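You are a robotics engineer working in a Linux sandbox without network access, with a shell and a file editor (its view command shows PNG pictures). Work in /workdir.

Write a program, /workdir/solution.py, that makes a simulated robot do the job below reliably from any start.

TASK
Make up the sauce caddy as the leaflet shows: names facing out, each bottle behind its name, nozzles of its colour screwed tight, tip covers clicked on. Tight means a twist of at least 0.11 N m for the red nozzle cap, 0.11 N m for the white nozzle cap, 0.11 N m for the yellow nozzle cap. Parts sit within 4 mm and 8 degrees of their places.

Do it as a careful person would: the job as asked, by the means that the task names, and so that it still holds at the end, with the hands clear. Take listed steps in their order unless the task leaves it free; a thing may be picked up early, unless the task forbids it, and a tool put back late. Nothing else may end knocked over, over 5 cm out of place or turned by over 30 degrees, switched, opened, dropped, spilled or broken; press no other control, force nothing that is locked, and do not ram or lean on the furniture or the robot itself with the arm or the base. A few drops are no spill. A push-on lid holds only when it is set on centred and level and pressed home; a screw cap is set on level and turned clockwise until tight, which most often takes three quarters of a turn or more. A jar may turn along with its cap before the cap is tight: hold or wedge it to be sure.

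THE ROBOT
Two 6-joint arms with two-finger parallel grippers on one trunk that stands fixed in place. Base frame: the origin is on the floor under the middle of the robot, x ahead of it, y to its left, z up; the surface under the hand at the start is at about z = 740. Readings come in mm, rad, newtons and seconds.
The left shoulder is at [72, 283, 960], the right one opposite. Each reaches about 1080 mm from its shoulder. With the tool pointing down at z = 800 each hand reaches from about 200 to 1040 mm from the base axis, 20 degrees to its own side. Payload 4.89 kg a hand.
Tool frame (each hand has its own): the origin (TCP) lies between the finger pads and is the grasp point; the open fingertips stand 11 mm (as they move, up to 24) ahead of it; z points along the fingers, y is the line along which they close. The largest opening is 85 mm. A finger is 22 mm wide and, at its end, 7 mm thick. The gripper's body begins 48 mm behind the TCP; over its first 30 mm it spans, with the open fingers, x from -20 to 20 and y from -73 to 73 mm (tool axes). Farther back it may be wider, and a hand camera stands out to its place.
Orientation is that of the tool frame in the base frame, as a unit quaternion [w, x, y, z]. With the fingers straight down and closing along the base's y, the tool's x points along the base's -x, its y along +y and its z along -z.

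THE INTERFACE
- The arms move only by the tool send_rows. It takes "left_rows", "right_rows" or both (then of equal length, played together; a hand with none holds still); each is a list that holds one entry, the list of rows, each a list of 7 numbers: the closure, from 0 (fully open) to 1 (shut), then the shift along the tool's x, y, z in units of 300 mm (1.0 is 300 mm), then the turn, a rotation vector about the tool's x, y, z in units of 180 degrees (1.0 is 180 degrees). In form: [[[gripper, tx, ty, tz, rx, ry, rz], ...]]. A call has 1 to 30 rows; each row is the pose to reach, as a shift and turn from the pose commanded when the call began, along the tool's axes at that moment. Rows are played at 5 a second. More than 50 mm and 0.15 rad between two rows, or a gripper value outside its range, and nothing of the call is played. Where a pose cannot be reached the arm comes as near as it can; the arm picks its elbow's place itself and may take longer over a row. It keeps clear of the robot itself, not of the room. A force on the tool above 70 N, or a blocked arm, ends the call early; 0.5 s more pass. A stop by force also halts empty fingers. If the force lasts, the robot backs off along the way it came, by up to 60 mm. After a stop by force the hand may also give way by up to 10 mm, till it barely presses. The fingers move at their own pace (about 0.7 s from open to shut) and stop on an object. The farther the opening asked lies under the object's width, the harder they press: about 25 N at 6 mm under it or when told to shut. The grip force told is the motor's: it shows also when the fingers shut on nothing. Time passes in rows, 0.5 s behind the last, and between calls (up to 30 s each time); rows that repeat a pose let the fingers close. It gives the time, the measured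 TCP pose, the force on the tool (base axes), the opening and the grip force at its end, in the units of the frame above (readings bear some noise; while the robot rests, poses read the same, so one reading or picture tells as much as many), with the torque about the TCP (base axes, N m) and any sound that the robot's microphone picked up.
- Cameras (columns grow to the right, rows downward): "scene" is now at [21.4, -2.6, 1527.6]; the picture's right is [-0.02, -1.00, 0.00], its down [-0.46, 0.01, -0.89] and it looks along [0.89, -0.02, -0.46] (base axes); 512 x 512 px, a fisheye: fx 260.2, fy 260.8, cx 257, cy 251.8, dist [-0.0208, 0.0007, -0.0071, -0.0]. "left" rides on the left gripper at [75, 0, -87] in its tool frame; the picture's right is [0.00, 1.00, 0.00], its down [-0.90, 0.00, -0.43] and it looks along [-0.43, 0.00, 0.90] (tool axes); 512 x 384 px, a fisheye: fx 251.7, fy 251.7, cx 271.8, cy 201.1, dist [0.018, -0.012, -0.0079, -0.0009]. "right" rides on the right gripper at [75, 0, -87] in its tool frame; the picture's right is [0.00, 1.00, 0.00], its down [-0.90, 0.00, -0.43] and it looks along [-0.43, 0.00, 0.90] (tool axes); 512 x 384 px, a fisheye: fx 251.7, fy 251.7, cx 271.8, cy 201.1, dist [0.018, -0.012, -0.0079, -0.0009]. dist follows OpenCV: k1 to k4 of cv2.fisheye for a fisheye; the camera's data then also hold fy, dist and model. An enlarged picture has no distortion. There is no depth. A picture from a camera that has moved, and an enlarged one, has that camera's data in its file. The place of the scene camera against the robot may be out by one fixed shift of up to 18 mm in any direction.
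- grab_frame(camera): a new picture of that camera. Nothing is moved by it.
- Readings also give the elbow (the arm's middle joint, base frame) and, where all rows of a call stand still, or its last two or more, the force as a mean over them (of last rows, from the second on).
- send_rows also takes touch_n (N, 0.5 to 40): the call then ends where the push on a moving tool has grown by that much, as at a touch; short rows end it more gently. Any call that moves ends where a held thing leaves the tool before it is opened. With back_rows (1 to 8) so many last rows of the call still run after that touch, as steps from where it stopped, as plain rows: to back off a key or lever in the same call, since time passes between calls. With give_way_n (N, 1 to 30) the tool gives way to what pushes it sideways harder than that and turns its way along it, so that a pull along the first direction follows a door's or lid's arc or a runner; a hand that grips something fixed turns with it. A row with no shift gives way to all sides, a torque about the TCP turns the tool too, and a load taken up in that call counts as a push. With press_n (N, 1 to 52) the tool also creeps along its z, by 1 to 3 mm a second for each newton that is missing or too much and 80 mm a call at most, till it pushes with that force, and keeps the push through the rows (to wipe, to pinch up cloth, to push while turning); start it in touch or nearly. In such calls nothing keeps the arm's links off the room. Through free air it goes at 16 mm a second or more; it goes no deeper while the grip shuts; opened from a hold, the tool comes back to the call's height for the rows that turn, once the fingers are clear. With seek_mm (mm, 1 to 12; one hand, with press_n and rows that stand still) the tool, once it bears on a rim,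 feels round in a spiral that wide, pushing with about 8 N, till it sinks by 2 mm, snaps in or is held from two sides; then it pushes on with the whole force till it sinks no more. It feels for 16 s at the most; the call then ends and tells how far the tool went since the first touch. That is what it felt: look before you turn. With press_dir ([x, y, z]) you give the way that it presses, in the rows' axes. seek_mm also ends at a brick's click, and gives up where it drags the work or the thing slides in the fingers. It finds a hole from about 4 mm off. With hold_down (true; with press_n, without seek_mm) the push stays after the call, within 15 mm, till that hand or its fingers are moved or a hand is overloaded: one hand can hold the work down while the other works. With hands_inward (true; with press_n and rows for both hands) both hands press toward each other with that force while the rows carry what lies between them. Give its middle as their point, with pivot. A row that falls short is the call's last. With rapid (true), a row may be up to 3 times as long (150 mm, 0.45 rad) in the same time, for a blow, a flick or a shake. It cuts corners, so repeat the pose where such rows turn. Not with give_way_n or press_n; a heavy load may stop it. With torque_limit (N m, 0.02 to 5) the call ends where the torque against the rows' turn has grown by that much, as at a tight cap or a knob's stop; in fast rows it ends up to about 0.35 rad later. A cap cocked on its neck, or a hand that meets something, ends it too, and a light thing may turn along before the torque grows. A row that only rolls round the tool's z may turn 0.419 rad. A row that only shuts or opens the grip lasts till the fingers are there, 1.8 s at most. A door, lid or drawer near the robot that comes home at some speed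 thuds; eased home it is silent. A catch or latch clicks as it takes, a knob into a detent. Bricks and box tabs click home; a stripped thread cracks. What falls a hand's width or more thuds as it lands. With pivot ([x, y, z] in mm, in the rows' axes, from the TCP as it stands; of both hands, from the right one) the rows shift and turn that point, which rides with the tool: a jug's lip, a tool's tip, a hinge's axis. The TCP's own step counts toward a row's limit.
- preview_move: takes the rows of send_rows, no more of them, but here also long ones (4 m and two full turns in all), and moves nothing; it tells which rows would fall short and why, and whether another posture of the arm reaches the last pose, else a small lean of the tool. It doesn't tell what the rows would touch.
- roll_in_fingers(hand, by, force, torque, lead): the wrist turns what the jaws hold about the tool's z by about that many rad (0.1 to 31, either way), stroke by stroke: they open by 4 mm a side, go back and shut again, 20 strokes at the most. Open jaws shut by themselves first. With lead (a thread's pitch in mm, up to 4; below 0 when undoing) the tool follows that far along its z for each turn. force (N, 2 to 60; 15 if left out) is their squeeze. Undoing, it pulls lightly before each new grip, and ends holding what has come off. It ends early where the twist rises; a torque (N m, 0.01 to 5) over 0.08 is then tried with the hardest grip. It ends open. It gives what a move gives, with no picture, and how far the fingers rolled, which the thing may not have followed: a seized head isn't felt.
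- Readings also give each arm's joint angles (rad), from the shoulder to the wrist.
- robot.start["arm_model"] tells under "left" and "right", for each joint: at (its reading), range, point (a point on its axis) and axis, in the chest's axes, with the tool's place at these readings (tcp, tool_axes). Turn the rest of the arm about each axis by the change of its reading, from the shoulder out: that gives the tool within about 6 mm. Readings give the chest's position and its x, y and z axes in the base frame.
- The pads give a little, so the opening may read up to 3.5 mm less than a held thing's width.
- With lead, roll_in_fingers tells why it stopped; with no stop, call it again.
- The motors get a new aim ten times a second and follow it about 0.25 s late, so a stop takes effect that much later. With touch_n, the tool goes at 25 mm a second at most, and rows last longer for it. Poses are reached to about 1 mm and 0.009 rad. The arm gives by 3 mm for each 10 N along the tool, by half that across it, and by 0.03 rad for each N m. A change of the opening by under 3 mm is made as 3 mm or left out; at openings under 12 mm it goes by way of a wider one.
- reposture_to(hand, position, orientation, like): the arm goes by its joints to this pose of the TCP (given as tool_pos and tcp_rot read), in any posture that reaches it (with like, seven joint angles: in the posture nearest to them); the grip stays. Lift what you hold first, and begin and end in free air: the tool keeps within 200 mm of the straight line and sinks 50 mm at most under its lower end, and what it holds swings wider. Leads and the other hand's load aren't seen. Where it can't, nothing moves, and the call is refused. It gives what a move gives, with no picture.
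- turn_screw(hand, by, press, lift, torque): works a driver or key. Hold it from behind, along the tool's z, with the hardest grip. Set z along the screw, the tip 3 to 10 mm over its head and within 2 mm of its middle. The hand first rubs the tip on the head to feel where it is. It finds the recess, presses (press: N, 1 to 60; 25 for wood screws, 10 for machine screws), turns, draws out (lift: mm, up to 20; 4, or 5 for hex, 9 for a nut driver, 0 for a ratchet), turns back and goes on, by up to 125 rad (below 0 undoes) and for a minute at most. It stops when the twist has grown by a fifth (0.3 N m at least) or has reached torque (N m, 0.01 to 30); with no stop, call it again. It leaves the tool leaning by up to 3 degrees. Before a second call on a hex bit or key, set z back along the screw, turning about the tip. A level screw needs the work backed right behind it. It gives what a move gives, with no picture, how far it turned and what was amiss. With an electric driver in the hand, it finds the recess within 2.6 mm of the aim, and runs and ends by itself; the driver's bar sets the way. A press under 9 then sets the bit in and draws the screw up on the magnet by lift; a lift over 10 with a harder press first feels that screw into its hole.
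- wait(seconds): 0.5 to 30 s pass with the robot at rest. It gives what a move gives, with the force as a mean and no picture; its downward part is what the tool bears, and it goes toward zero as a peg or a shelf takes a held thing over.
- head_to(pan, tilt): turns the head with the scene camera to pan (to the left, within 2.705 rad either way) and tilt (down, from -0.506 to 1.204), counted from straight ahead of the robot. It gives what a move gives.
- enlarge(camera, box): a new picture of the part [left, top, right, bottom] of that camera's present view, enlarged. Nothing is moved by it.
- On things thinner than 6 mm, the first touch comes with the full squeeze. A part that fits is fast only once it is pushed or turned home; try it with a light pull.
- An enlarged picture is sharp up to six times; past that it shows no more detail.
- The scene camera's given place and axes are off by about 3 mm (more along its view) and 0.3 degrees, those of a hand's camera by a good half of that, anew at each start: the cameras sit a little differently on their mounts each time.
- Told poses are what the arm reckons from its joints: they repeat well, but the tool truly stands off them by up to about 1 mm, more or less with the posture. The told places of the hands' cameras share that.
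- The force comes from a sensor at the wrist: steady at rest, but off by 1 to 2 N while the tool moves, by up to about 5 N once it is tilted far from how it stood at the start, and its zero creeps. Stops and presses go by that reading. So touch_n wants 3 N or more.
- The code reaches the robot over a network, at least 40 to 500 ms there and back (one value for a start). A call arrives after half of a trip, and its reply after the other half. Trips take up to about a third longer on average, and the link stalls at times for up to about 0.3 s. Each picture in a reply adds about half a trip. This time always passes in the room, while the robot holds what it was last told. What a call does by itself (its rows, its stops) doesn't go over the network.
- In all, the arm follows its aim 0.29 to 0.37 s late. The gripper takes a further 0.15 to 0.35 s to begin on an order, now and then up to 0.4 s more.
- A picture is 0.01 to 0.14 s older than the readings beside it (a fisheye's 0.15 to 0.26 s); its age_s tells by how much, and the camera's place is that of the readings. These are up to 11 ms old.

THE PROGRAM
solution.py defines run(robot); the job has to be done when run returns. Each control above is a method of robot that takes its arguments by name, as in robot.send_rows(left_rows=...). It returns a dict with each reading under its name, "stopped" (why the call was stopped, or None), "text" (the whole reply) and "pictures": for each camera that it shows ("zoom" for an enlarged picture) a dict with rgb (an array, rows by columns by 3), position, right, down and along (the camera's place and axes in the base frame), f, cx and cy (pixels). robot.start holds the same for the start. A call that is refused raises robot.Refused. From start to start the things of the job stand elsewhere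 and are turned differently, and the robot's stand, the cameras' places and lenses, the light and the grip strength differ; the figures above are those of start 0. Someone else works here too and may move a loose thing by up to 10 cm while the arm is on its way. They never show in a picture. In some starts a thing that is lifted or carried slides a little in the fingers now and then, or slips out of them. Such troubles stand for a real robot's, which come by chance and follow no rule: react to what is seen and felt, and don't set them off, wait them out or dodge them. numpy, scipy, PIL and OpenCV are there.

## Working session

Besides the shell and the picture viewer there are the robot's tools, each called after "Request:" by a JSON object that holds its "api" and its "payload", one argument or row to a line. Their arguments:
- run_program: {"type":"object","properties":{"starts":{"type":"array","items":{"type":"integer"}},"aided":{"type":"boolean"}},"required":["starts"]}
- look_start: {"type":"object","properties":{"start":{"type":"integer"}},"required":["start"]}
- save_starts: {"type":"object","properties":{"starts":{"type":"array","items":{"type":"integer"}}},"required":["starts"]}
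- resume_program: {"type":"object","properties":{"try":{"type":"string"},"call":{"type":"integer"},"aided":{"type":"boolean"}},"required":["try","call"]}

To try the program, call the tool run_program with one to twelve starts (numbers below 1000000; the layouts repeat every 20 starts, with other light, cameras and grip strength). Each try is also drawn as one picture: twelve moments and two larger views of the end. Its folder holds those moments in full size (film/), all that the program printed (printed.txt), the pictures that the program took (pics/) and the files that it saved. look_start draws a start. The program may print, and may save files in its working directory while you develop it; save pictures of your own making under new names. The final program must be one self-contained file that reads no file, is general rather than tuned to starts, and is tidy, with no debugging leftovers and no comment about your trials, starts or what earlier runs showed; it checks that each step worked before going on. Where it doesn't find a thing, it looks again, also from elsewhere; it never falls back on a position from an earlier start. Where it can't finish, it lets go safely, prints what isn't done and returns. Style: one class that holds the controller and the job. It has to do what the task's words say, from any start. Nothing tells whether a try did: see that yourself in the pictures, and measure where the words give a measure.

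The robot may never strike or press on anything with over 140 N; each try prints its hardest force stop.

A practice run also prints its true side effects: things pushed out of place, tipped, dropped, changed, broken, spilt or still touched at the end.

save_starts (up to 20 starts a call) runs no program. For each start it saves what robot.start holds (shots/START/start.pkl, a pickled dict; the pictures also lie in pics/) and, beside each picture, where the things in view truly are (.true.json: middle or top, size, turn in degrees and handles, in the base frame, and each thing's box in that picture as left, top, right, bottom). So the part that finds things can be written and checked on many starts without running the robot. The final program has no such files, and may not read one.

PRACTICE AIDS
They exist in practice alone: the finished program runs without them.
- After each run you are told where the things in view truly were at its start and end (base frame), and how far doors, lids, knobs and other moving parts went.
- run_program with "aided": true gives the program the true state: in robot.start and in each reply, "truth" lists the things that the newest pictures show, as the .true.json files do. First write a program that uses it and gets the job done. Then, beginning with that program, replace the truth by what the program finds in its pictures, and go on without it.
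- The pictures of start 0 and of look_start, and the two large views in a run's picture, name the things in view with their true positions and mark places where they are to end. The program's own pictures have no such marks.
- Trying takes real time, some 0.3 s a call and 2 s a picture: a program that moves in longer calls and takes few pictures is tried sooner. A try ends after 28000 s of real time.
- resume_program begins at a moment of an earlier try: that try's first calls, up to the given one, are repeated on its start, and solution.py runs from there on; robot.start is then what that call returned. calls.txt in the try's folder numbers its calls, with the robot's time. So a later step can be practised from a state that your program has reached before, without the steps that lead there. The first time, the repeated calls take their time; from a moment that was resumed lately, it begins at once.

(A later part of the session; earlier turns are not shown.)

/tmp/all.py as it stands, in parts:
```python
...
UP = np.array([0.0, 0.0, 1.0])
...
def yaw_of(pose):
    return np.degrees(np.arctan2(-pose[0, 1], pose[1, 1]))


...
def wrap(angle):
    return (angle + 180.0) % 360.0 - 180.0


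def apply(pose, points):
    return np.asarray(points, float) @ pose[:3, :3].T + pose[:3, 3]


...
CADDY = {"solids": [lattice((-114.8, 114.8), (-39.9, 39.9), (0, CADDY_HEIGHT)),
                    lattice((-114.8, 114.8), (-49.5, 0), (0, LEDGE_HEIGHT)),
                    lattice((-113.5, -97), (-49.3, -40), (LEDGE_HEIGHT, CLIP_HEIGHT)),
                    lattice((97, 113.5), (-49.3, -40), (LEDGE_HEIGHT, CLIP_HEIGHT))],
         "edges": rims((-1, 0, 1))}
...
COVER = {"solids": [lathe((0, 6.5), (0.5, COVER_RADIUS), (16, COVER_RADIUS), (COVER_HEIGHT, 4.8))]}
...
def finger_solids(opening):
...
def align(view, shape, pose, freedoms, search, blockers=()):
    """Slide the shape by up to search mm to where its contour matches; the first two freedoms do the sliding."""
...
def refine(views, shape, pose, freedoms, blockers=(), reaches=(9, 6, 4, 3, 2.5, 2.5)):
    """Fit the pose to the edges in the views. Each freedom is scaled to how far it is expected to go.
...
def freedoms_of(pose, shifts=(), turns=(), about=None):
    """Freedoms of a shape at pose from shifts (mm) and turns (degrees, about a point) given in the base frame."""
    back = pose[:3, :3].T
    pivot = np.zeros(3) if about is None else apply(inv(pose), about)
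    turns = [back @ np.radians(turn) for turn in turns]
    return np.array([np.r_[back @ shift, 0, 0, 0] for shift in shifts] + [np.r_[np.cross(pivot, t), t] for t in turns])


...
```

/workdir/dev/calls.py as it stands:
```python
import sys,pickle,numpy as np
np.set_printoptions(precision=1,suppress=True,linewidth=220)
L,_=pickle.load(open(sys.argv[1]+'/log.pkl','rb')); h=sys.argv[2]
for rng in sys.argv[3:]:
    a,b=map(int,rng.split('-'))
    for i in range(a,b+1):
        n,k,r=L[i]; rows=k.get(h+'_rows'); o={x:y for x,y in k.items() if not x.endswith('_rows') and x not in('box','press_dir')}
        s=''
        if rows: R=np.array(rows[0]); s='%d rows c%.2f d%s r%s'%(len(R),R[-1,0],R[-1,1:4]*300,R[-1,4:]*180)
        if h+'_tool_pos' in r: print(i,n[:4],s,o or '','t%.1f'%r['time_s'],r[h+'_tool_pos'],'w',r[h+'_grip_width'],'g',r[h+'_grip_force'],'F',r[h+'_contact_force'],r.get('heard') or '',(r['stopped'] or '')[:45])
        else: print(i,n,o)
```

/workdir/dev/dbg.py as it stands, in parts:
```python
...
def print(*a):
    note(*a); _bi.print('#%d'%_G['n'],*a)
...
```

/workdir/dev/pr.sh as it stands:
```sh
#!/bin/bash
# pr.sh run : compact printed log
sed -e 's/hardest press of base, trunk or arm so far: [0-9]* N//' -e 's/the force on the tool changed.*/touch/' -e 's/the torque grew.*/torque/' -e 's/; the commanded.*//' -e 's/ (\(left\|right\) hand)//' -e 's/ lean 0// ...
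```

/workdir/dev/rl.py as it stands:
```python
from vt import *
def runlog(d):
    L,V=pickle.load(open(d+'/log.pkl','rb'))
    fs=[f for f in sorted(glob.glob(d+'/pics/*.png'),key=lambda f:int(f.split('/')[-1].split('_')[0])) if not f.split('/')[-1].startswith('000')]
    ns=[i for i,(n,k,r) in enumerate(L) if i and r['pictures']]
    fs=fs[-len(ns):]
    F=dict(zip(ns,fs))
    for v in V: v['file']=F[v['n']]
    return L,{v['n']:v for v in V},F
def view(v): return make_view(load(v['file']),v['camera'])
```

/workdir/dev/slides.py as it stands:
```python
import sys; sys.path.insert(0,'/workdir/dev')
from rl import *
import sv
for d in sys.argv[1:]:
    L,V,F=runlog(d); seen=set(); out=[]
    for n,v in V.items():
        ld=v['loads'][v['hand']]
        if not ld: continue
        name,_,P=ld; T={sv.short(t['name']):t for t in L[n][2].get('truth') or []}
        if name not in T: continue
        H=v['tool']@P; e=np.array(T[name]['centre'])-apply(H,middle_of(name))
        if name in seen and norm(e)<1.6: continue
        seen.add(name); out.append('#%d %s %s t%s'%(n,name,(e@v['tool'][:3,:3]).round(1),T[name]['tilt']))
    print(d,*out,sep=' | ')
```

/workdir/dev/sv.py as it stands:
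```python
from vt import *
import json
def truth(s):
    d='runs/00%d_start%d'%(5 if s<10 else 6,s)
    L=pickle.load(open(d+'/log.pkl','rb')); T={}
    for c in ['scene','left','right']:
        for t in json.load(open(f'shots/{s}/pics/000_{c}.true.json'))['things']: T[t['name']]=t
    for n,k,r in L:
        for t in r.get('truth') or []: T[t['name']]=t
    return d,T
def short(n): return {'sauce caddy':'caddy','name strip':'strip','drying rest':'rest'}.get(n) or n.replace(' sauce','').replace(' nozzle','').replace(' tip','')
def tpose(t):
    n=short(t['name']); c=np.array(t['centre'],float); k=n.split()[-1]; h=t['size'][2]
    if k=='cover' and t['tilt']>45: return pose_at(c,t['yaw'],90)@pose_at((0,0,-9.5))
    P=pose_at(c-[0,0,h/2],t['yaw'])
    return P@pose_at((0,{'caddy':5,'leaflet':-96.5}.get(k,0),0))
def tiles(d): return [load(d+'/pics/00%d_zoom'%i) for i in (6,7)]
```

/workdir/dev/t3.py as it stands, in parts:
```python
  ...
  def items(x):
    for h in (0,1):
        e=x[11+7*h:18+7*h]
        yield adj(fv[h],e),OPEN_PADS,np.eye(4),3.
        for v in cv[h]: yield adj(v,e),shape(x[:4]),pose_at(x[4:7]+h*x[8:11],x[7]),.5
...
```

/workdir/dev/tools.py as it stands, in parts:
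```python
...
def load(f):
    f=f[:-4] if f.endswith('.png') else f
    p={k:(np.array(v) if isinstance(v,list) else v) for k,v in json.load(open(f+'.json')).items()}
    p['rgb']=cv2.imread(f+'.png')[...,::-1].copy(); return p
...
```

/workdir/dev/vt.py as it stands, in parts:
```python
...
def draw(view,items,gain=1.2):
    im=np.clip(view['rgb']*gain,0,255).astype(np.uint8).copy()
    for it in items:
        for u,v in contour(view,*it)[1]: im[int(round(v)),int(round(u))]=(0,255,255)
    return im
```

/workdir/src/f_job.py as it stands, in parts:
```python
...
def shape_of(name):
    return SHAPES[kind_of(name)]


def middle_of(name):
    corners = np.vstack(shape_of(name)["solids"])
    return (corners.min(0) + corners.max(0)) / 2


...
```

```bash
cd /workdir; ls runs/015_start0; dev/pr.sh 015_start0 | sed -n '12,75p'
```

```text
calls.txt
film
film.png
log.pkl
notes.txt
pics
printed.txt
solution.py
#11 overview red cover [ 618.9 -337.1  749.5] yaw 80.0 lean 90 1.00 err [-0.1 -1.1  2.5] dyaw 179.0
#11 overview white cover [ 612.  -188.9  749.5] 0.94 err [ 5.  -2.9  0.5]
#11 overview yellow cover [ 566.  -265.5  749.5] yaw 80.0 lean 90 1.00 err [-0.  -1.5  2.5] dyaw -7.0
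#13 inspect red bottle [534.3 393.9 810.7] 0.88 [0.93] err [ 0.3 -0.1 -0.3]
#15 inspect yellow bottle [605.5 226.3 811. ] 0.85 [0.96] err [-0.5 -0.7  0. ]
#17 inspect white bottle [514.  145.  811.1] 0.87 [1.] err [0.  0.  0.1]
#19 inspect caddy [645.4  13.2 764.1] yaw 103.6 0.98 [0.97 0.78] err [0.6 0.3 0.1] dyaw -0.4
#21 inspect white cover [ 606.9 -186.2  749.6] 1.00 [0.89 0.49 0.44 0.41] err [-0.1 -0.2  0.6]
#25 inspect red cap [ 828.4 -220.2  763. ] 1.00 [0.93] err [ 0.4 -0.2  0. ]
#27 inspect strip [ 762.  -265.4  774.7] yaw -90.5 1.04 [0.99] err [ 1.  -0.4 -0.3] dyaw -0.5
#29 inspect yellow cover [ 566.5 -263.5  747.1] yaw 87.0 lean 90 0.99 [1.   1.   0.79 0.79] err [0.5 0.5 0.1] dyaw -0.0
#31 inspect white cap [ 468.7 -282.6  763.7] 1.00 [0.97] err [0.7 0.4 0.7]
#33 inspect red cover [ 619.5 -335.7  747. ] yaw -99.2 lean 90 1.00 [1.   1.   0.79 0.79] err [ 0.5  0.3 -0. ] dyaw -0.2
#35 inspect yellow cap [ 628.  -444.1  763.5] 1.00 [0.98] err [ 1.  -0.1  0.5]
#35 fetch strip 2.64 ('right', (0, 0), array([ 762.1 , -257.37,  813.49,  -90.54,    0.  ]))
#38 pick strip [ 761.  -265.6  774.5] yaw -90.4 0.85 err [ 0.  -0.6 -0.5] dyaw -0.4
#43    right {'touch_n': 6} [761.4, -257.2, 813.6] F [0.1, 0.2, 0.8] T [-0.03, 0.01, 0.01] w 27.50
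#48 refit caddy [645.5  14.1 764. ] yaw 103.4 0.99 err [ 0.7  1.1 -0. ] dyaw -0.6
#52    right {'touch_n': 8} [674.7, 12.8, 854.7] F [0.4, -0.6, 1.5] T [0.12, 0.08, 0.01] w 4.00 stopped in row 8: touch
#54 in hand strip moved [ 0.3   0.11 -0.  ] 0.25 [0.97 0.97 0.99 0.77 0.72 0.97]
#54 refit caddy [645.6  13.5 764. ] yaw 103.4 0.97 err [ 0.8  0.6 -0. ] dyaw -0.6
#62    right {'touch_n': 7} [682.5, 13.8, 814.7] F [0.2, 0.2, 1.2] T [-0.11, -0.04, 0.04] w 4.00 stopped in row 13: touch
#63 refit caddy [644.7  13.6 764.1] yaw 103.3 0.98 err [-0.1  0.7  0.1] dyaw 0.3
#63 strip down [-103.94    0.15   -0.65  104.06    0.72   -0.46]
#65 fetch red bottle 0.03 ('left', (0, 0), array([534.29, 393.91, 845.69,  10.  ,   0.  ]))
#70 pick red bottle [534.6 393.7 810.2] 1.00 err [ 0.6 -0.3 -0.8]
#75    left {'touch_n': 6} [534.5, 393.9, 845.6] F [-0.3, -0.1, 0.5] T [0.01, -0.02, 0.02] w 78.30
#80 in hand red bottle moved [-0.68  0.23 -1.69] 0.21 [0.96 0.94 0.94 0.88 0.79 0.94]
#80 refit caddy [644.8  13.2 763.9] yaw 103.5 1.00 err [-0.   0.3 -0.1] dyaw 0.5
#84    left {'touch_n': 5} [657.0, -57.9, 856.6] F [-0.2, 0.3, -2.2] T [-0.06, -0.03, 0.02] w 49.50 stopped in row 16: touch
#84 bottle down [-0.8  -0.22 -0.13]
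#86 fetch white bottle 0.03 ('left', (0, 0), array([514.  , 145.04, 846.06, -20.  ,   0.  ]))
#89 pick white bottle [514.1 144.9 811.2] 0.98 err [ 0.1 -0.1  0.2]
#94    left {'touch_n': 6} [513.7, 144.8, 845.6] F [-0.4, 0.5, 0.1] T [-0.07, -0.05, 0.02] w 78.30
#98 in hand white bottle moved [-0.13  0.19 -0.4 ] 0.20 [0.97 0.97 0.79 0.69 0.7  0.97]
#98 refit caddy [645.   13.6 764.1] yaw 103.5 0.99 err [0.2 0.6 0.1] dyaw 0.5
#102    left {'touch_n': 5} [640.4, 12.8, 854.9] F [-0.6, 0.6, -1.3] T [-0.11, -0.05, 0.0] w 49.50 stopped in row 15: touch
#102 bottle down [0.78 0.12 0.37]
#104 fetch yellow bottle 0.04 ('left', (0, 0), array([605.5 , 226.31, 846.  , -10.  ,   0.  ]))
#107 pick yellow bottle [605.8 226.8 810.8] 0.99 err [-0.2 -0.2 -0.2]
#112    left {'touch_n': 6} [606.5, 226.8, 845.9] F [0.0, 0.6, 0.3] T [-0.1, 0.01, 0.02] w 78.10
#115    left {} [611.5, 185.7, 909.5] F [-0.7, -0.3, 7.9] T [-0.06, 0.05, 0.0] w 0.00 stopped in row 4: the held thing left the tool
#115 Trouble: the yellow bottle slipped out of the fingers.
#118 inspect yellow bottle not seen 0.05
#142 Trouble: the yellow bottle is nowhere to be seen.
#167 Trouble: the yellow bottle is nowhere to be seen.
#192 Trouble: the yellow bottle is nowhere to be seen.
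#192 Traceback (most recent call last):
  File "solution.py", line 1392, in run
    try: _run(_Log(robot))
         ~~~~^^^^^^^^^^^^^
  File "solution.py", line 1339, in run
    CaddyMaker(robot).work()
    ~~~~~~~~~~~~~~~~~~~~~~^^
  File "solution.py", line 1333, in work
    self.persist(step, colour)
    ~~~~~~~~~~~~^^^^^^^^^^^^^^
  File "solution.py", line 1320, in persist
    self.locate(name)
    ~~~~~~~~~~~^^^^^^
  File "solution.py", line 951, in locate
    raise Trouble(f"the {name} is nowhere to be seen", name)
<run_path>.Trouble: the yellow bottle is nowhere to be seen
```

```bash
cd /workdir; dev/pr.sh 015_start6 | sed -n '14,50p'; echo; grep -n -i "left the tool\|thud" runs/015_start*/calls.txt | head; python dev/calls.py runs/015_start6 left 38-46; python dev/calls.py runs/015_start6 right 38-46
```

```text
#11 overview yellow cover [ 724.9 -183.6  749.5] 0.93 err [ 9.9 -5.6  2.5] dyaw -160.0 WRONGLEAN
#13 inspect red bottle [757.9 480.2 810.7] 0.87 [0.89] err [-0.1  0.2 -0.3]
#15 inspect yellow bottle [857.4 295.8 810.7] 0.72 [0.94] err [-0.6  0.8 -0.3]
#17 inspect white bottle [663.3 277.9 810.9] 0.97 [1.] err [ 0.3  0.9 -0.1]
#19 inspect yellow cap [926.2 156.6 762.9] 1.00 [0.98] err [ 0.2  0.6 -0.1]
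#21 inspect caddy [718.6 106.9 763.7] yaw -84.5 0.87 [0.96 0.92] err [ 0.4  0.9 -0.3] dyaw 0.5
#24 inspect red cap [720.4 -92.1 763. ] 1.00 [0.98] err [ 0.4  0.9 -0. ]
#26 inspect white cover [817.1 -96.2 747.3] yaw 22.0 lean 90 1.00 [1.   1.   0.79 0.79] err [1.1 0.8 0.3] dyaw -0.0
#28 inspect strip [ 895.1 -153.5  774.8] yaw -103.6 0.89 [0.85] err [ 1.1  0.5 -0.2] dyaw -0.6
#30 inspect yellow cover [ 715.7 -178.2  747.2] yaw 160.1 lean 90 1.00 [1.   1.   0.79 0.78] err [ 0.7 -0.2  0.2] dyaw 0.1
#32 inspect red cover [ 809.2 -193.   746.9] yaw 44.3 lean 90 1.00 [1.   1.   0.77 0.77] err [ 1.2  1.  -0.1] dyaw 0.3
#34 inspect white cap [ 742.4 -240.6  763.5] 1.00 [0.99] err [0.4 0.4 0.5]
#34 fetch strip 2.99 ('right', (0, 180), array([ 893.25, -161.31,  813.58,   76.44,    0.  ]))
#37 pick strip [ 894.3 -153.1  774.4] yaw -103.2 0.96 err [ 0.3  0.9 -0.6] dyaw -0.2
#42    right {'touch_n': 6} [893.3, -161.5, 812.3] F [0.2, 0.2, -0.1] T [-0.04, 0.03, 0.03] w 27.60
#45    right {} [811.0, -58.1, 860.7] F [0.9, -1.0, -0.4] T [0.15, 0.14, 0.03] w 0.00 stopped in row 8: the held thing left the tool
#45 Trouble: the strip slipped out of the fingers.
#48 inspect strip not seen 0.00
#71 Trouble: the strip is nowhere to be seen.
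#80 inspect strip not seen 0.00
#98 Trouble: the strip is nowhere to be seen.
#121 Trouble: the strip is nowhere to be seen.
#121 Traceback (most recent call last):
  File "solution.py", line 1392, in run
    try: _run(_Log(robot))
         ~~~~^^^^^^^^^^^^^
  File "solution.py", line 1339, in run
    CaddyMaker(robot).work()
    ~~~~~~~~~~~~~~~~~~~~~~^^
  File "solution.py", line 1330, in work
    self.persist(self.slide_in_strip)
    ~~~~~~~~~~~~^^^^^^^^^^^^^^^^^^^^^
  File "solution.py", line 1320, in persist
    self.locate(name)
    ~~~~~~~~~~~^^^^^^
  File "solution.py", line 951, in locate
    raise Trouble(f"the {name} is nowhere to be seen", name)

38 send   t83.0 [452.8, 651.8, 1119.0] w 85.2 g 0.1 F [0.0, -0.4, 0.9]  
39 send   t85.1 [452.8, 651.8, 1119.0] w 85.2 g 0.1 F [-0.1, -0.7, 0.7]  
40 send   t86.3 [452.8, 651.8, 1119.0] w 85.2 g 0.0 F [0.1, -0.4, 0.6]  
41 send   t87.6 [452.8, 651.8, 1119.0] w 85.2 g 0.1 F [0.2, -0.6, 0.8]  
42 send  {'touch_n': 6} t89.8 [452.8, 651.8, 1119.0] w 85.2 g 0.0 F [0.1, -0.3, 0.7]  
43 send   t91.7 [452.8, 651.8, 1119.0] w 85.2 g 0.1 F [0.2, -0.5, 0.8]  
44 send   t93.7 [452.8, 651.8, 1119.0] w 85.2 g 0.1 F [0.1, -0.3, 0.6]  
45 send   t96.0 [453.1, 651.7, 1118.9] w 85.2 g 0.0 F [0.1, -0.3, 0.4]  stopped in row 8 (right hand): the held thing
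46 send   t98.3 [452.8, 651.8, 1119.0] w 85.2 g 0.0 F [0.0, 0.1, 0.2]  
38 send 2 rows c0.67 d[0. 0. 0.] r[0. 0. 0.]  t83.0 [892.6, -161.3, 858.1] w 27.6 g 0.0 F [-0.3, -0.7, -0.5]  
39 send 6 rows c0.67 d[-0.5  0.1 32.9] r[ 0.1 -0.2 -0.5]  t85.1 [892.4, -160.7, 825.5] w 27.6 g 0.1 F [0.9, -0.2, 0.0]  
40 send 2 rows c0.67 d[ 0.1 -0.2  0.3] r[-0.2  0.4 -0.1]  t86.3 [892.4, -160.6, 825.6] w 27.6 g 0.0 F [0.0, -0.5, -0.1]  
41 send 2 rows c0.67 d[ 0.2 -0.2  0.4] r[ 0.2 -0.3 -0.1]  t87.6 [893.3, -161.4, 824.9] w 27.6 g 0.1 F [0.5, -0.7, -0.5]  
42 send 7 rows c0.67 d[-0.1 -0.  12. ] r[ 0. -0. -0.] {'touch_n': 6} t89.8 [893.3, -161.5, 812.3] w 27.6 g 0.0 F [0.2, 0.2, -0.1]  
43 send 2 rows c1.00 d[0. 0. 0.] r[0. 0. 0.]  t91.7 [893.2, -161.5, 812.4] w 3.9 g 34.0 F [-0.4, 0.4, 0.1]  
44 send 6 rows c1.00 d[  0.1  -0.2 -42. ] r[-0.  0. -0.]  t93.7 [893.5, -161.5, 854.8] w 3.9 g 34.6 F [0.2, -0.7, -0.8]  
45 send 18 rows c1.00 d[-204.1  255.6  -20.8] r[ -0.2  -0.1 -18.8]  t96.0 [811.0, -58.1, 860.7] w 0.0 g 30.4 F [0.9, -1.0, -0.4]  stopped in row 8 (right hand): the held thing
46 send 2 rows c0.00 d[0. 0. 0.] r[0. 0. 0.]  t98.3 [810.9, -57.8, 861.1] w 85.2 g 0.2 F [0.5, -0.8, -0.7]  
```

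```bash
cd /workdir; dev/pr.sh 015_start1 | awk -F'[# ]' '($2>=72 && $2<=92) || ($2>=290 && $2<=300) || ($2>=415 && $2<=440)'; python dev/calls.py runs/015_start1 left 75-86
```

```text
#74    left {'touch_n': 6} [820.1, 241.6, 844.4] F [-0.1, -0.5, 0.5] T [0.04, 0.01, 0.02] w 78.40
#79 in hand red bottle moved [ 1.41 -0.96  4.34] 1.79 [0.2  0.24 0.25 0.25 0.19 0.26]
#79 refit caddy [ 721.1 -147.8  763.9] yaw 91.6 0.95 err [ 0.3 -0.8 -0.1] dyaw -0.4
#80 Trouble: the left hand did not get to its place.
#82 in hand red bottle moved [-0.13  0.43 -2.64] 0.57 [0.25 0.23 0.18 0.23 0.16 0.15]
#82 refit caddy [ 720.9 -147.8  763.9] yaw 91.6 0.93 err [ 0.1 -0.8 -0.1] dyaw -0.4
#83 Trouble: the left hand did not get to its place.
#84 Trouble: the left arm fell short.
#86 in hand red bottle moved [0.14 0.39 2.12] 0.49 [0.78 0.65 0.47 0.54 0.55 0.73]
#86 refit caddy [ 721.3 -147.8  763.9] yaw 91.6 0.99 err [ 0.5 -0.8 -0.1] dyaw -0.4
#90    left {'touch_n': 5} [717.9, -219.9, 855.7] F [-1.2, 0.8, -4.1] T [-0.05, -0.05, -0.04] w 48.80 stopped in row 14: touch
#90 bottle down [-0.15 -0.11  4.27]
#92 fetch white bottle 0.61 ('left', (0, 0), array([768.91, 102.03, 845.87, -10.  ,   0.  ]))
#291 plans {'right': ((1.0126759279249797), (array([710.02, -68.13, 846.78, -60.  ,  74.  ]), 33)), 'left': ((3.4831558519212527), (array([706.72, -73.27, 847.83, -12.  ,  66.  ]), 12))}
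#291 fetch yellow cap 1.02 ('right', (0, 0), array([567.18, -20.36, 764.86,  30.  ,   0.  ]))
#296 pick yellow cap [569.7 -22.1 763.6] 0.08 err [-50.3  35.9  -0.4]
#296 Trouble: the yellow cap is not where it was.
#298 inspect yellow cap not seen 0.00
#415 pick yellow cover [ 722.9 -430.6  747.3] yaw -113.3 lean 90 1.00 err [-0.1 -0.6  0.3] dyaw -0.3
#420    right {'touch_n': 6} [720.6, -435.8, 768.0] F [0.2, -1.0, 0.0] T [0.12, 0.02, 0.03] w 33.70
#427 in hand yellow cover moved [-0.95 -0.19 -0.63] 3.42 [0.95 0.95 0.3  0.41 0.41 0.47]
#427 nozzle yellow cap [715.1 -74.4 900.6] yaw 91.8 0.88 err [ 1.1  0.6 -0.4]
#431    right {'touch_n': 4} [695.2, -82.3, 930.4] F [0.5, -1.5, 2.2] T [0.07, 0.06, 0.21] w 13.90 stopped in row 11: touch
#431 cover on [ 0.1   0.8  38.86]
#432    right {'press_n': 12} [695.0, -82.5, 928.4] F [0.4, -1.0, 10.6] T [0.1, -0.11, 0.12] w 13.90
#432 cover pressed [-0.05  0.84 37.11]
#437    right {'touch_n': 4} [697.6, -81.8, 940.1] F [-0.6, -1.0, 1.4] T [0.04, -0.01, 0.1] w 13.90 stopped in row 6: touch
#437 cover on [ 0.53 -1.68 48.65]
75 send 2 rows c1.00 d[0. 0. 0.] r[0. 0. 0.]  t147.4 [820.1, 241.8, 844.4] w 49.6 g 36.2 F [-0.1, 0.0, 0.7]  
76 send 5 rows c1.00 d[ -4.5  -0.  -25.6] r[ 0.  0. -0.]  t149.3 [820.1, 241.8, 870.5] w 49.6 g 36.2 F [-0.5, -0.2, -2.6]  
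77 send 16 rows c1.00 d[ 162.7 -203.5  -56.1] r[ 3.4 -0.  19.2]  t153.5 [650.9, 37.0, 897.6] w 47.6 g 35.0 F [-0.3, -0.3, -2.4]  
78 send 16 rows c1.00 d[-148.1 -218.5    6.6] r[ 2.9  0.  19. ]  t157.6 [718.0, -216.7, 923.6] w 47.3 g 32.2 F [-1.3, 1.3, 8.4]  
79 enlarge {'camera': 'left'}
80 send 6 rows c1.00 d[ 2.6 -2.7 24.9] r[ 0.7  0.6 -0.1]  t160.0 [717.8, -223.2, 921.0] w 47.9 g 36.6 F [-4.9, -1.4, 41.6]  
81 send 1 rows c1.00 d[2.8 2.8 2.4] r[ 0.3  1.8 -0.1]  t161.1 [717.4, -220.8, 920.6] w 48.5 g 36.6 F [-6.3, -3.9, 44.2]  
82 enlarge {'camera': 'left'}
83 send 6 rows c1.00 d[ 4.3  1.3 21.6] r[-0.5  0.4  0.1]  t164.2 [719.9, -214.2, 892.7] w 54.7 g 36.9 F [-1.5, 6.6, 37.2]  
84 send 4 rows c1.00 d[ -5.4  -4.9 -25. ] r[ 1.8 -1.1  0.1]  t166.5 [715.9, -220.3, 893.2] w 48.8 g 36.0 F [-0.3, -0.3, -2.8]  
85 send 4 rows c1.00 d[ -4.5   0.9 -24.5] r[-1.7 -1.6  0.2]  t168.2 [717.8, -219.4, 918.1] w 48.8 g 36.5 F [-0.7, -0.6, -2.7]  
86 enlarge {'camera': 'left'}
```

```bash
cd /workdir; dev/pr.sh 015_start2 | awk -F'[# ]' '($2>=108 && $2<=145) || ($2>=305 && $2<=335)'; python dev/slides.py runs/015_start* | tail -40
```

```text
#109    left {'touch_n': 6} [599.4, 277.1, 845.5] F [-0.3, -0.1, 0.0] T [0.02, -0.04, 0.0] w 78.10
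#113    left {} [729.8, -73.8, 908.5] F [-0.2, 0.3, -2.8] T [-0.08, 0.01, -0.02] w 35.10 stopped in row 9: the held thing left the tool
#113 Trouble: the yellow bottle slipped out of the fingers.
#116 inspect yellow bottle [735.7 -44.7 810.8] 0.70 [0.89] err [ 1.7  0.3 -0.2]
#116 fetch yellow bottle 0.10 ('right', (0, 0), array([735.66, -44.7 , 845.75,  20.  ,   0.  ]))
#121 pick yellow bottle [733.6 -44.9 810.4] 1.00 err [-0.4  0.1 -0.6]
#126    right {'touch_n': 6} [733.4, -44.2, 845.8] F [0.1, -0.2, 0.2] T [0.03, 0.02, 0.0] w 78.50
#130 in hand yellow bottle moved [ 0.71 -0.62 -0.02] 0.72 [0.93 0.93 0.9  0.67 0.71 0.93]
#130 refit caddy [628.2 -73.6 763.9] yaw -79.4 0.73 err [ 4.   0.4 -0.1] dyaw 0.6
#134    right {'touch_n': 5} [646.9, -143.3, 894.9] F [-0.2, -0.2, -1.0] T [0.06, -0.05, -0.01] w 50.00 stopped in row 5: touch
#134 bottle down [ 0.27 -0.07 40.05]
#135 Trouble: the yellow bottle caught on the rim of its hole.
#137 in hand yellow bottle moved [-0.08 -0.18 -0.07] 0.43 [0.96 1.   0.88 0.66 0.7  0.94]
#137 refit caddy [625.6 -73.9 763.9] yaw -81.0 0.66 err [ 1.4  0.1 -0.1] dyaw -1.0
#141    right {'touch_n': 5} [641.9, -144.5, 854.7] F [0.1, -0.2, -1.8] T [0.0, 0.03, 0.0] w 50.00 stopped in row 15: touch
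#141 bottle down [ 0.08  0.53 -0.24]
#143 plans {'right': ((1.0602327190496819), (array([615.25,   4.61, 846.6 , -60.  ,  74.  ]), 33)), 'left': ((1.8338700024101646), (array([611.45,  -1.24, 846.6 ,  -6.  ,  74.  ]), 33))}
#143 fetch red cap 1.10 ('right', (0, 0), array([ 482.8 , -236.51,  764.27,   10.  ,    0.  ]))
#307 pick red cover [ 733.8 -471.7  747. ] yaw 21.2 lean 90 1.00 err [0.8 0.3 0. ] dyaw 0.2
#312    right {'touch_n': 6} [738.6, -469.2, 767.6] F [0.9, 0.0, 1.1] T [0.01, 0.06, -0.04] w 34.40
#315    right {} [689.7, -440.3, 794.9] F [1.2, -0.3, 0.8] T [0.04, 0.15, -0.06] w 0.00 stopped in row 4: the held thing left the tool
#315 Trouble: the red cover slipped out of the fingers.
#318 inspect red cover [ 698.8 -474.   746.9] yaw -171.4 lean 90 1.00 [1.   1.   0.78 0.76] err [-0.2 -1.  -0.1] dyaw -90.4
#318 fetch red cover 0.82 ('right', (4, 0), array([ 692.9 , -474.88,  767.7 , -171.42,  -30.  ]))
#322 pick red cover [ 698.5 -473.4  746.9] yaw -171.3 lean 90 1.00 err [-0.5 -0.4 -0.1] dyaw -90.3
#327    right {'touch_n': 6} [692.5, -474.3, 767.5] F [-0.7, -0.2, 0.0] T [0.01, -0.12, 0.06] w 33.60
#334 in hand red cover moved [-0.05  0.1  -0.29] 0.24 [0.93 0.93 0.44 0.4  0.3  0.36]
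#334 nozzle red cap [617.4  -0.8 900.4] yaw -81.0 0.92 err [ 1.4  1.2 -0.6]
runs/015_start0 | #48 strip [ 1.   0.4 -0.6] t0 | #80 red bottle [1.5 0.1 0.7] t0 | #98 white bottle [0.1 0.2 0.5] t0
runs/015_start1 | #48 strip [ 1.9 -0.3  4.9] t2 | #79 red bottle [-1.9  8.8 28.4] t15 | #82 red bottle [-1.5 10.7 26.1] t17 | #86 red bottle [-6.   0.  -4.1] t7 | #104 white bottle [0.1 0.3 0.7] t0 | #125 yellow bottle [0.3 0.1 5.9] t1 | #152 red cap [ 0.5  0.3 -1. ] t1 | #225 white cap [0.5 0.2 0.6] t0 | #326 yellow cap [0.1 0.5 0.2] t0 | #379 red cover [ 0.7 -0.4  0.5] t0 | #402 white cover [ 0.8 -0.8  0.6] t0 | #425 yellow cover [ 2.1 -0.3 -1.4] t10 | #427 yellow cover [ 2.4 -0.  -2. ] t10 | #467 yellow cover [ 1.6  0.3 -1.7] t10 | #469 yellow cover [ 1.9 -0.5 -1.4] t10 | #509 yellow cover [ 1.4 -0.5 -2. ] t10 | #511 yellow cover [ 1.1 -0.8 -2.1] t10 | #551 yellow cover [ 1.4 -1.  -1.7] t10 | #553 yellow cover [ 1.  -1.1 -1.6] t10
runs/015_start2 | #47 strip [0.7 0.3 5. ] t2 | #77 red bottle [ 0.6 -0.8 -1.5] t1 | #95 white bottle [ 0.2 -1.  -0.4] t1 | #130 yellow bottle [-0.4 -0.5 -0.6] t1 | #164 red cap [ 0.6  0.5 -0.6] t0 | #216 white cap [ 0.3 -0.3  0.4] t0 | #271 yellow cap [ 0.6  0.7 -0.5] t0 | #332 red cover [-0.4 -0.2  0.6] t0 | #355 white cover [-0.5 -0.4 -0.3] t0 | #376 yellow cover [-0.2 -0.1 -0.1] t0
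runs/015_start6
```

```bash
cd /workdir; ls runs/015_start6/pics | sed -n '20,45p' | tr '\n' ' '; echo; ls runs/015_start0/pics | sed -n '55,85p' | tr '\n' ' '; cat mont.py; cat dev/rl.py dev/vt.py
```

```text
021_zoom.png 023_zoom.json 023_zoom.png 026_zoom.json 026_zoom.png 031_zoom.json 031_zoom.png 033_zoom.json 033_zoom.png 036_zoom.json 036_zoom.png 038_zoom.json 038_zoom.png 041_zoom.json 041_zoom.png 043_zoom.json 043_zoom.png 047_zoom.json 047_zoom.png 061_zoom.json 061_zoom.png 065_zoom.json 065_zoom.png 066_zoom.json 066_zoom.png 069_zoom.json 
145_zoom.json 145_zoom.png 148_zoom.json 148_zoom.png 149_zoom.json 149_zoom.png 152_zoom.json 152_zoom.png 154_zoom.json 154_zoom.png 156_zoom.json 156_zoom.png 161_zoom.json 161_zoom.png 164_zoom.json 164_zoom.png 168_zoom.json 168_zoom.png 170_zoom.json 170_zoom.png 172_zoom.json 172_zoom.png 175_zoom.json 175_zoom.png 176_zoom.json 176_zoom.png 179_zoom.json 179_zoom.png 181_zoom.json 181_zoom.png 183_zoom.json import sys,cv2,numpy as np,os
out=sys.argv[1]; cols=int(sys.argv[2]); sz=int(sys.argv[3]); fs=sys.argv[4:]
ims=[]
for f in fs:
    im=cv2.imread(f); h,w=im.shape[:2]; s=sz/max(h,w)
    im=cv2.resize(im,(round(w*s),round(h*s)),interpolation=cv2.INTER_AREA if s<1 else cv2.INTER_CUBIC)
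    cv2.putText(im,os.path.basename(f)[:-4],(3,13),0,0.45,(255,255,0),1)
    ims.append(im)
H=max(i.shape[0] for i in ims); W=max(i.shape[1] for i in ims)
ims=[cv2.copyMakeBorder(i,0,H-i.shape[0],0,W-i.shape[1],cv2.BORDER_CONSTANT) for i in ims]
while len(ims)%cols: ims.append(ims[0]*0)
cv2.imwrite(out,np.vstack([np.hstack(ims[i:i+cols]) for i in range(0,len(ims),cols)]))
from vt import *
def runlog(d):
    L,V=pickle.load(open(d+'/log.pkl','rb'))
    fs=[f for f in sorted(glob.glob(d+'/pics/*.png'),key=lambda f:int(f.split('/')[-1].split('_')[0])) if not f.split('/')[-1].startswith('000')]
    ns=[i for i,(n,k,r) in enumerate(L) if i and r['pictures']]
    fs=fs[-len(ns):]
    F=dict(zip(ns,fs))
    for v in V: v['file']=F[v['n']]
    return L,{v['n']:v for v in V},F
def view(v): return make_view(load(v['file']),v['camera'])
import sys,glob,pickle; sys.path.insert(0,'/workdir/dev')
import numpy as np
from tools import load,save
np.set_printoptions(precision=2,suppress=True,linewidth=170)
for _f in sorted(glob.glob('/workdir/src/[a-f]_*.py')): exec(compile(open(_f).read(),_f,'exec'))
NOM=pose_at((75,0,-87),0,-25.5)@pose_at(yaw=90)
def draw(view,items,gain=1.2):
    im=np.clip(view['rgb']*gain,0,255).astype(np.uint8).copy()
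    for it in items:
        for u,v in contour(view,*it)[1]: im[int(round(v)),int(round(u))]=(0,255,255)
    return im
```

```bash
cd /workdir; ls runs/015_start0/pics | sed -n '40,56p' | tr '\n' ' '; python - <<'E'
import sys; sys.path.insert(0,'dev')
from rl import *
L,V,F=runlog('runs/015_start0'); a=[F[n] for n in sorted(F) if n>115][:3]
L,V,F=runlog('runs/015_start6'); b=[F[n] for n in sorted(F) if n>45][:3]
import os; os.system('python mont.py v/m.png 3 500 '+' '.join(a+b))
E
```

```text
061_zoom.png 069_zoom.json 069_zoom.png 080_zoom.json 080_zoom.png 088_zoom.json 088_zoom.png 101_zoom.json 101_zoom.png 111_zoom.json 111_zoom.png 122_zoom.json 122_zoom.png 132_zoom.json 132_zoom.png 145_zoom.json 145_zoom.png 
```

View /workdir/v/m.png

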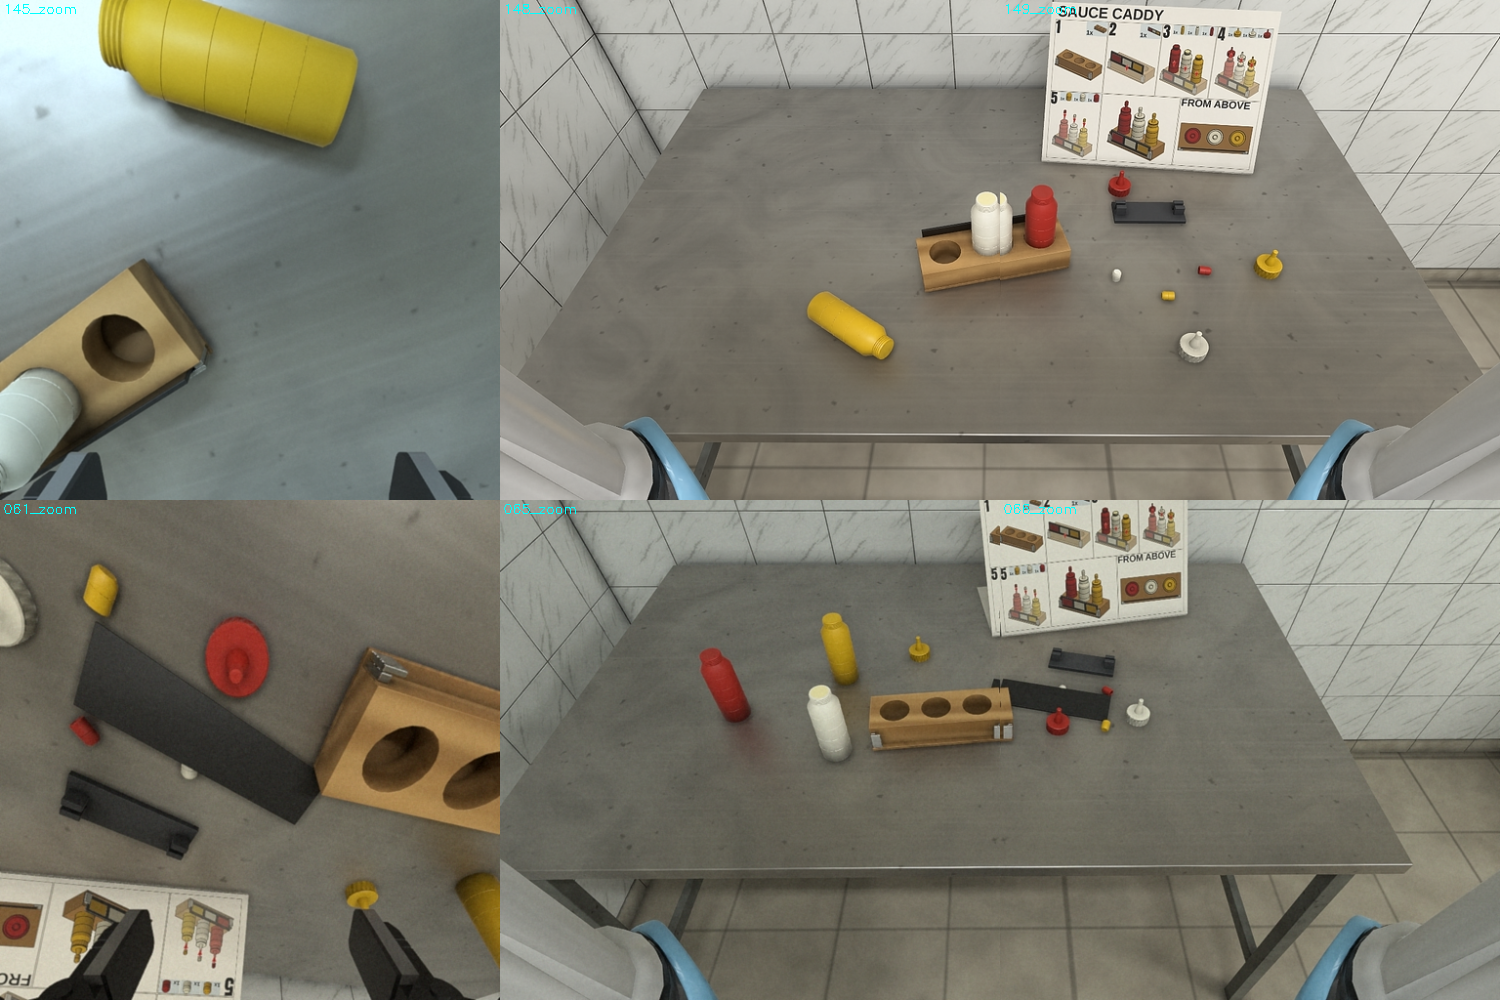

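```bash
cd /workdir; cat > /tmp/a.py <<'E'
import sys; sys.path.insert(0,'dev')
from rl import *
import cv2
def solids_of(v,but):
    f=[apply(p,s) for n,p in v['poses'].items() if n not in but for s in shape_of(n)['solids']]
    for h,l in v['loads'].items():
        T,w=v['tools'][h]; f+=[apply(T,s) for s in finger_solids(w)]
        if l and l[0] not in but: f+=[apply(T@l[2],s) for s in shape_of(l[0])['solids']]
    return f
ims=[]
L,V,F=runlog('runs/015_start2')
for n in (130,137):
    v=V[n]; w=view(v); ims.append(draw(w,[(CADDY,V[95]['poses']['caddy'],solids_of(v,['caddy','rest']))]))
L,V,F=runlog('runs/015_start1')
v=V[427]; w=view(v); l=v['loads']['right']; ims.append(draw(w,[(COVER,v['tool']@l[2],solids_of(v,[l[0],*v['poses']]))]))
cv2.imwrite('v/m.png',np.hstack([cv2.resize(i,(512,512)) for i in ims])[...,::-1])
E
python /tmp/a.py
```

```text
(no output)
```

View /workdir/v/m.png

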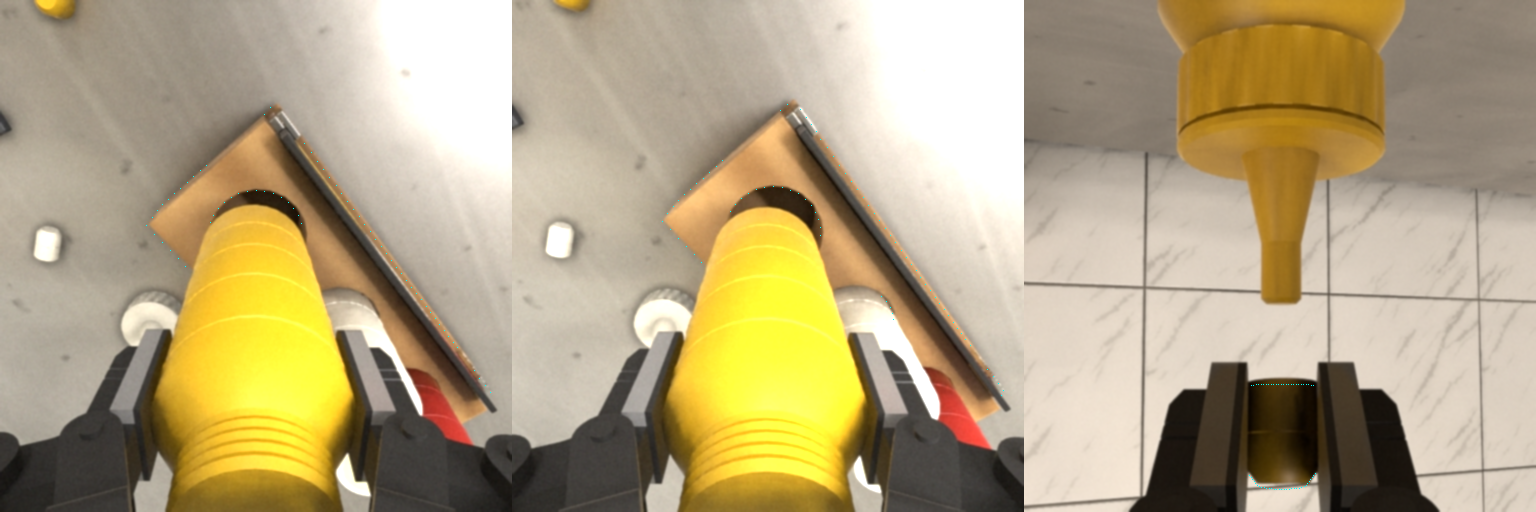

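```bash
cd /workdir; cat >> dev/rl.py <<'E'
def solids_of(v,but):
    f=[apply(p,s) for n,p in v['poses'].items() if n not in but for s in shape_of(n)['solids']]
    for h,l in v['loads'].items():
        T,w=v['tools'][h]; f+=[apply(T,s) for s in finger_solids(w)]
        if l and l[0] not in but: f+=[apply(T@l[2],s) for s in shape_of(l[0])['solids']]
    return f
E
cat > /tmp/a.py <<'E'
import sys,re; sys.path.insert(0,'dev')
from rl import *
for r in ['013_start0','013_start1','013_start8','015_start0','015_start1','015_start2']:
    L,V,F=runlog('runs/'+r); import os
    txt=open('runs/%s/%s'%(r,'notes.txt' if r[:3]>'014' else 'printed.txt')).read()
    for n in map(int,re.findall(r'#(\d+) refit caddy',txt)):
        v=V[n]
        if not v['loads'][v['hand']] or 'bottle' not in v['loads'][v['hand']][0]: continue
        w=view(v); P=v['poses']['caddy'] if n!=137 else V[95]['poses']['caddy']; c=np.array(v['truth']['caddy']['centre'])
        fr=freedoms_of(P,[1.5*X,1.5*Y,.3*UP],[.75*UP],apply(P,middle_of('caddy'))); B=solids_of(v,['caddy','rest'])
        out=[]
        for st,re_ in ((P,(9,6,4,3,2.5,2.5)),(P,(4,3,2.5,2.5)),(align(w,CADDY,P,fr,5,B)[0],(9,6,4,3,2.5,2.5))):
            p,m=refine([w],CADDY,st,fr,B,re_); out.append('%s %.1f m%.2f'%((apply(p,middle_of('caddy'))-c)[:2].round(1),wrap(yaw_of(p)-yaw_of(P)),m))
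        print(r,n,v['loads'][v['hand']][0][:3],(apply(P,middle_of('caddy'))-c)[:2].round(1),*out,sep=' | ')
E
python /tmp/a.py
```

```text
013_start0 | 111 | red | [0.2 0.8] | [0.5 0.6] 0.2 m1.00 | [0.5 0.6] 0.2 m1.00 | [0.5 0.6] 0.2 m1.00
013_start1 | 103 | red | [-0.3 -0.1] | [ 0.1 -1.7] 0.1 m1.00 | [ 0.1 -1.7] 0.1 m1.00 | [ 0.1 -1.7] 0.1 m1.00
013_start1 | 123 | whi | [ 0.1 -1.7] | [ 0.1 -1.7] -0.0 m0.99 | [ 0.1 -1.7] -0.0 m0.99 | [ 0.1 -1.7] -0.0 m0.99
013_start1 | 146 | yel | [ 0.1 -1.7] | [-0.3  0.2] 0.2 m0.95 | [-0.3  0.2] 0.2 m0.97 | [-0.3  0.3] 0.2 m0.97
013_start8 | 98 | red | [-0.7 -0.8] | [-0.1 -0.1] -0.0 m0.94 | [-0.1 -0.1] -0.0 m0.94 | [-0.1 -0.1] -0.1 m0.94
013_start8 | 118 | whi | [-0.1 -0.1] | [-0.4  0. ] -0.0 m0.98 | [-0.4  0. ] -0.0 m0.98 | [-0.4  0. ] -0.0 m0.98
013_start8 | 138 | yel | [-0.4  0. ] | [-0.4  0.4] 0.0 m0.98 | [-0.4  0.4] -0.0 m0.98 | [-0.4  0.4] -0.0 m0.98
015_start0 | 80 | red | [-0.3  0.6] | [-0.2  0.2] 0.2 m1.00 | [-0.2  0.2] 0.2 m1.00 | [-0.2  0.2] 0.2 m1.00
015_start0 | 98 | whi | [-0.2  0.2] | [0.  0.6] 0.1 m0.99 | [0.  0.5] 0.1 m0.99 | [0.  0.6] 0.1 m0.99
015_start1 | 79 | red | [-0.2  0.9] | [ 0.1 -0.8] 0.2 m0.96 | [ 0.1 -0.8] 0.2 m0.97 | [ 0.1 -0.8] 0.2 m0.95
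015_start1 | 82 | red | [ 0.1 -0.8] | [-0.1 -0.8] 0.0 m0.93 | [-0.1 -0.8] -0.0 m0.93 | [-0.1 -0.8] 0.0 m0.93
015_start1 | 86 | red | [-0.1 -0.8] | [ 0.3 -0.8] 0.0 m0.99 | [ 0.3 -0.8] 0.0 m0.99 | [ 0.3 -0.8] 0.0 m0.99
015_start1 | 104 | whi | [ 0.3 -0.8] | [ 0. -1.] 0.0 m0.99 | [-0. -1.] 0.0 m0.99 | [ 0. -1.] 0.0 m0.99
015_start1 | 125 | yel | [-0. -1.] | [-0.1  0.4] 0.2 m0.96 | [-0.1  0.4] 0.2 m0.96 | [-0.   0.4] 0.2 m0.95
015_start2 | 77 | red | [0.1 0.2] | [ 1.2 -0.2] -0.1 m1.00 | [ 1.2 -0.2] -0.1 m1.00 | [ 1.2 -0.3] -0.1 m1.00
015_start2 | 95 | whi | [ 1.2 -0.3] | [ 1.3 -0.1] 0.3 m0.96 | [ 1.3 -0.1] 0.3 m0.96 | [ 1.3 -0.1] 0.3 m0.96
015_start2 | 130 | yel | [ 1.3 -0.1] | [4.7 0.6] 0.4 m0.64 | [-0.5 -0.3] -0.0 m0.94 | [4.7 0.6] 0.4 m0.64
015_start2 | 137 | yel | [ 1.2 -0.3] | [2.  0.2] -1.1 m0.71 | [ 0.1 -0.4] 0.3 m0.86 | [4.5 0.4] 0.1 m0.78
```

```bash
cd /workdir; ls -l --time-style=+%H:%M:%S runs/015_start*/printed.txt runs/015_start*/solution.py | awk '{print $6,$7}'; grep -h "in hand .* cap\|neck\|cap on\| hold " runs/015_start[12]/notes.txt | cut -c1-130 | head -24; python - <<'E'
import pickle,glob,numpy as np
for r in ['015_start1','015_start2','013_start8']:
    L,V=pickle.load(open('/workdir/runs/%s/log.pkl'%r,'rb'))
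    for h in ('left','right'):
        runs=[];cur=[]
        for n,k,o in L:
            if h+'_grip_width' not in o: continue
            if o[h+'_grip_force']>10: cur.append(o[h+'_grip_width'])
            elif cur: runs.append(cur);cur=[]
        print(r,h,sorted({(round(c[0]),round(float(np.abs(np.array(c)-c[0]).max()),1)) for c in runs}))
E
```

```text
17:08:49 runs/015_start0/printed.txt
17:03:42 runs/015_start0/solution.py
17:19:36 runs/015_start1/printed.txt
17:03:43 runs/015_start1/solution.py
17:13:03 runs/015_start2/printed.txt
17:03:42 runs/015_start2/solution.py
17:09:25 runs/015_start6/printed.txt
17:03:43 runs/015_start6/solution.py
#146 hold red bottle [ 719.3 -219.7  820.2] yaw 91.8 lean 0 0.94 err [ 2.3 -0.7  0.2]
#152 in hand red cap moved [-0.15 -0.1   0.5 ] 1.01 [0.98 0.82 0.35 0.4  0.32 0.98]
#152 neck red bottle [ 717.6 -219.9  819.7] yaw 91.8 lean 0 0.97 err [-0.4  0.1 -0.3]
#156 cap on [  0.17  -0.28 134.29]
#219 hold white bottle [ 716.3 -148.5  820. ] yaw 91.8 lean 0 0.89 err [ 0.3 -0.5  0. ]
#225 in hand white cap moved [-0.12  0.02  0.31] 0.35 [0.86 0.85 0.33 0.34 0.33 0.86]
#225 neck white bottle [ 715.1 -147.7  819.7] yaw 91.8 lean 0 0.94 err [-0.9  0.3 -0.3]
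#229 cap on [  0.21  -0.21 135.11]
#320 hold yellow bottle [714.4 -75.1 820. ] yaw 91.8 lean 0 0.95 err [ 0.4 -0.1  0. ]
#326 in hand yellow cap moved [-0.33 -0.02 -0.11] 0.13 [0.97 0.96 0.33 0.23 0.25 0.97]
#326 neck yellow bottle [713.4 -75.1 819.5] yaw 91.8 lean 0 0.98 err [-0.6 -0.1 -0.5]
#330 cap on [  0.36   0.12 134.82]
#158 hold red bottle [617.5  -4.1 819.7] yaw -81.0 lean 0 0.83 err [ 1.5 -2.1 -0.3]
#164 in hand red cap moved [ 0.28 -0.11  0.35] 0.04 [0.94 0.85 0.84 0.42 0.44 0.94]
#164 neck red bottle [615.9  -2.5 819.4] yaw -81.0 lean 0 0.97 err [-0.1 -0.5 -0.6]
#168 cap on [ -0.1   -0.35 134.19]
#210 hold white bottle [631.4 -72.7 819.5] yaw -81.0 lean 0 0.84 err [ 1.4  0.3 -0.5]
#216 in hand white cap moved [ 0.01 -0.18  0.02] 0.13 [0.99 0.99 0.38 0.32 0.35 0.99]
#216 neck white bottle [629.8 -73.9 819.5] yaw -81.0 lean 0 1.00 err [-0.2  0.1 -0.5]
#220 cap on [  0.15  -0.1  134.91]
#265 hold yellow bottle [ 642.5 -143.4  820.2] yaw -81.0 lean 0 0.93 err [0.5 0.6 0.2]
#271 in hand yellow cap moved [ 0.11 -0.29 -0.16] 0.14 [0.92 0.85 0.67 0.45 0.49 0.92]
#271 neck yellow bottle [ 643.1 -144.1  819.6] yaw -81.0 lean 0 0.98 err [ 1.1 -0.1 -0.4]
#275 cap on [ -0.35  -0.27 133.85]
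015_start1 left [(49, 0.0), (50, 0.0), (50, 5.1)]
015_start1 right [(4, 0.0), (14, 0.0), (41, 0.0), (41, 0.3), (42, 0.0), (42, 0.3), (49, 0.0)]
015_start2 left [(41, 0.0), (49, 0.0), (50, 0.0), (50, 14.9)]
015_start2 right [(4, 0.0), (14, 0.0), (14, 14.4), (42, 0.0), (42, 0.4), (49, 0.0), (50, 0.0)]
013_start8 left [(14, 0.0), (41, 0.0), (42, 0.0), (42, 0.5), (50, 0.0)]
013_start8 right [(4, 0.0), (14, 0.0), (49, 0.0), (50, 0.0)]
```

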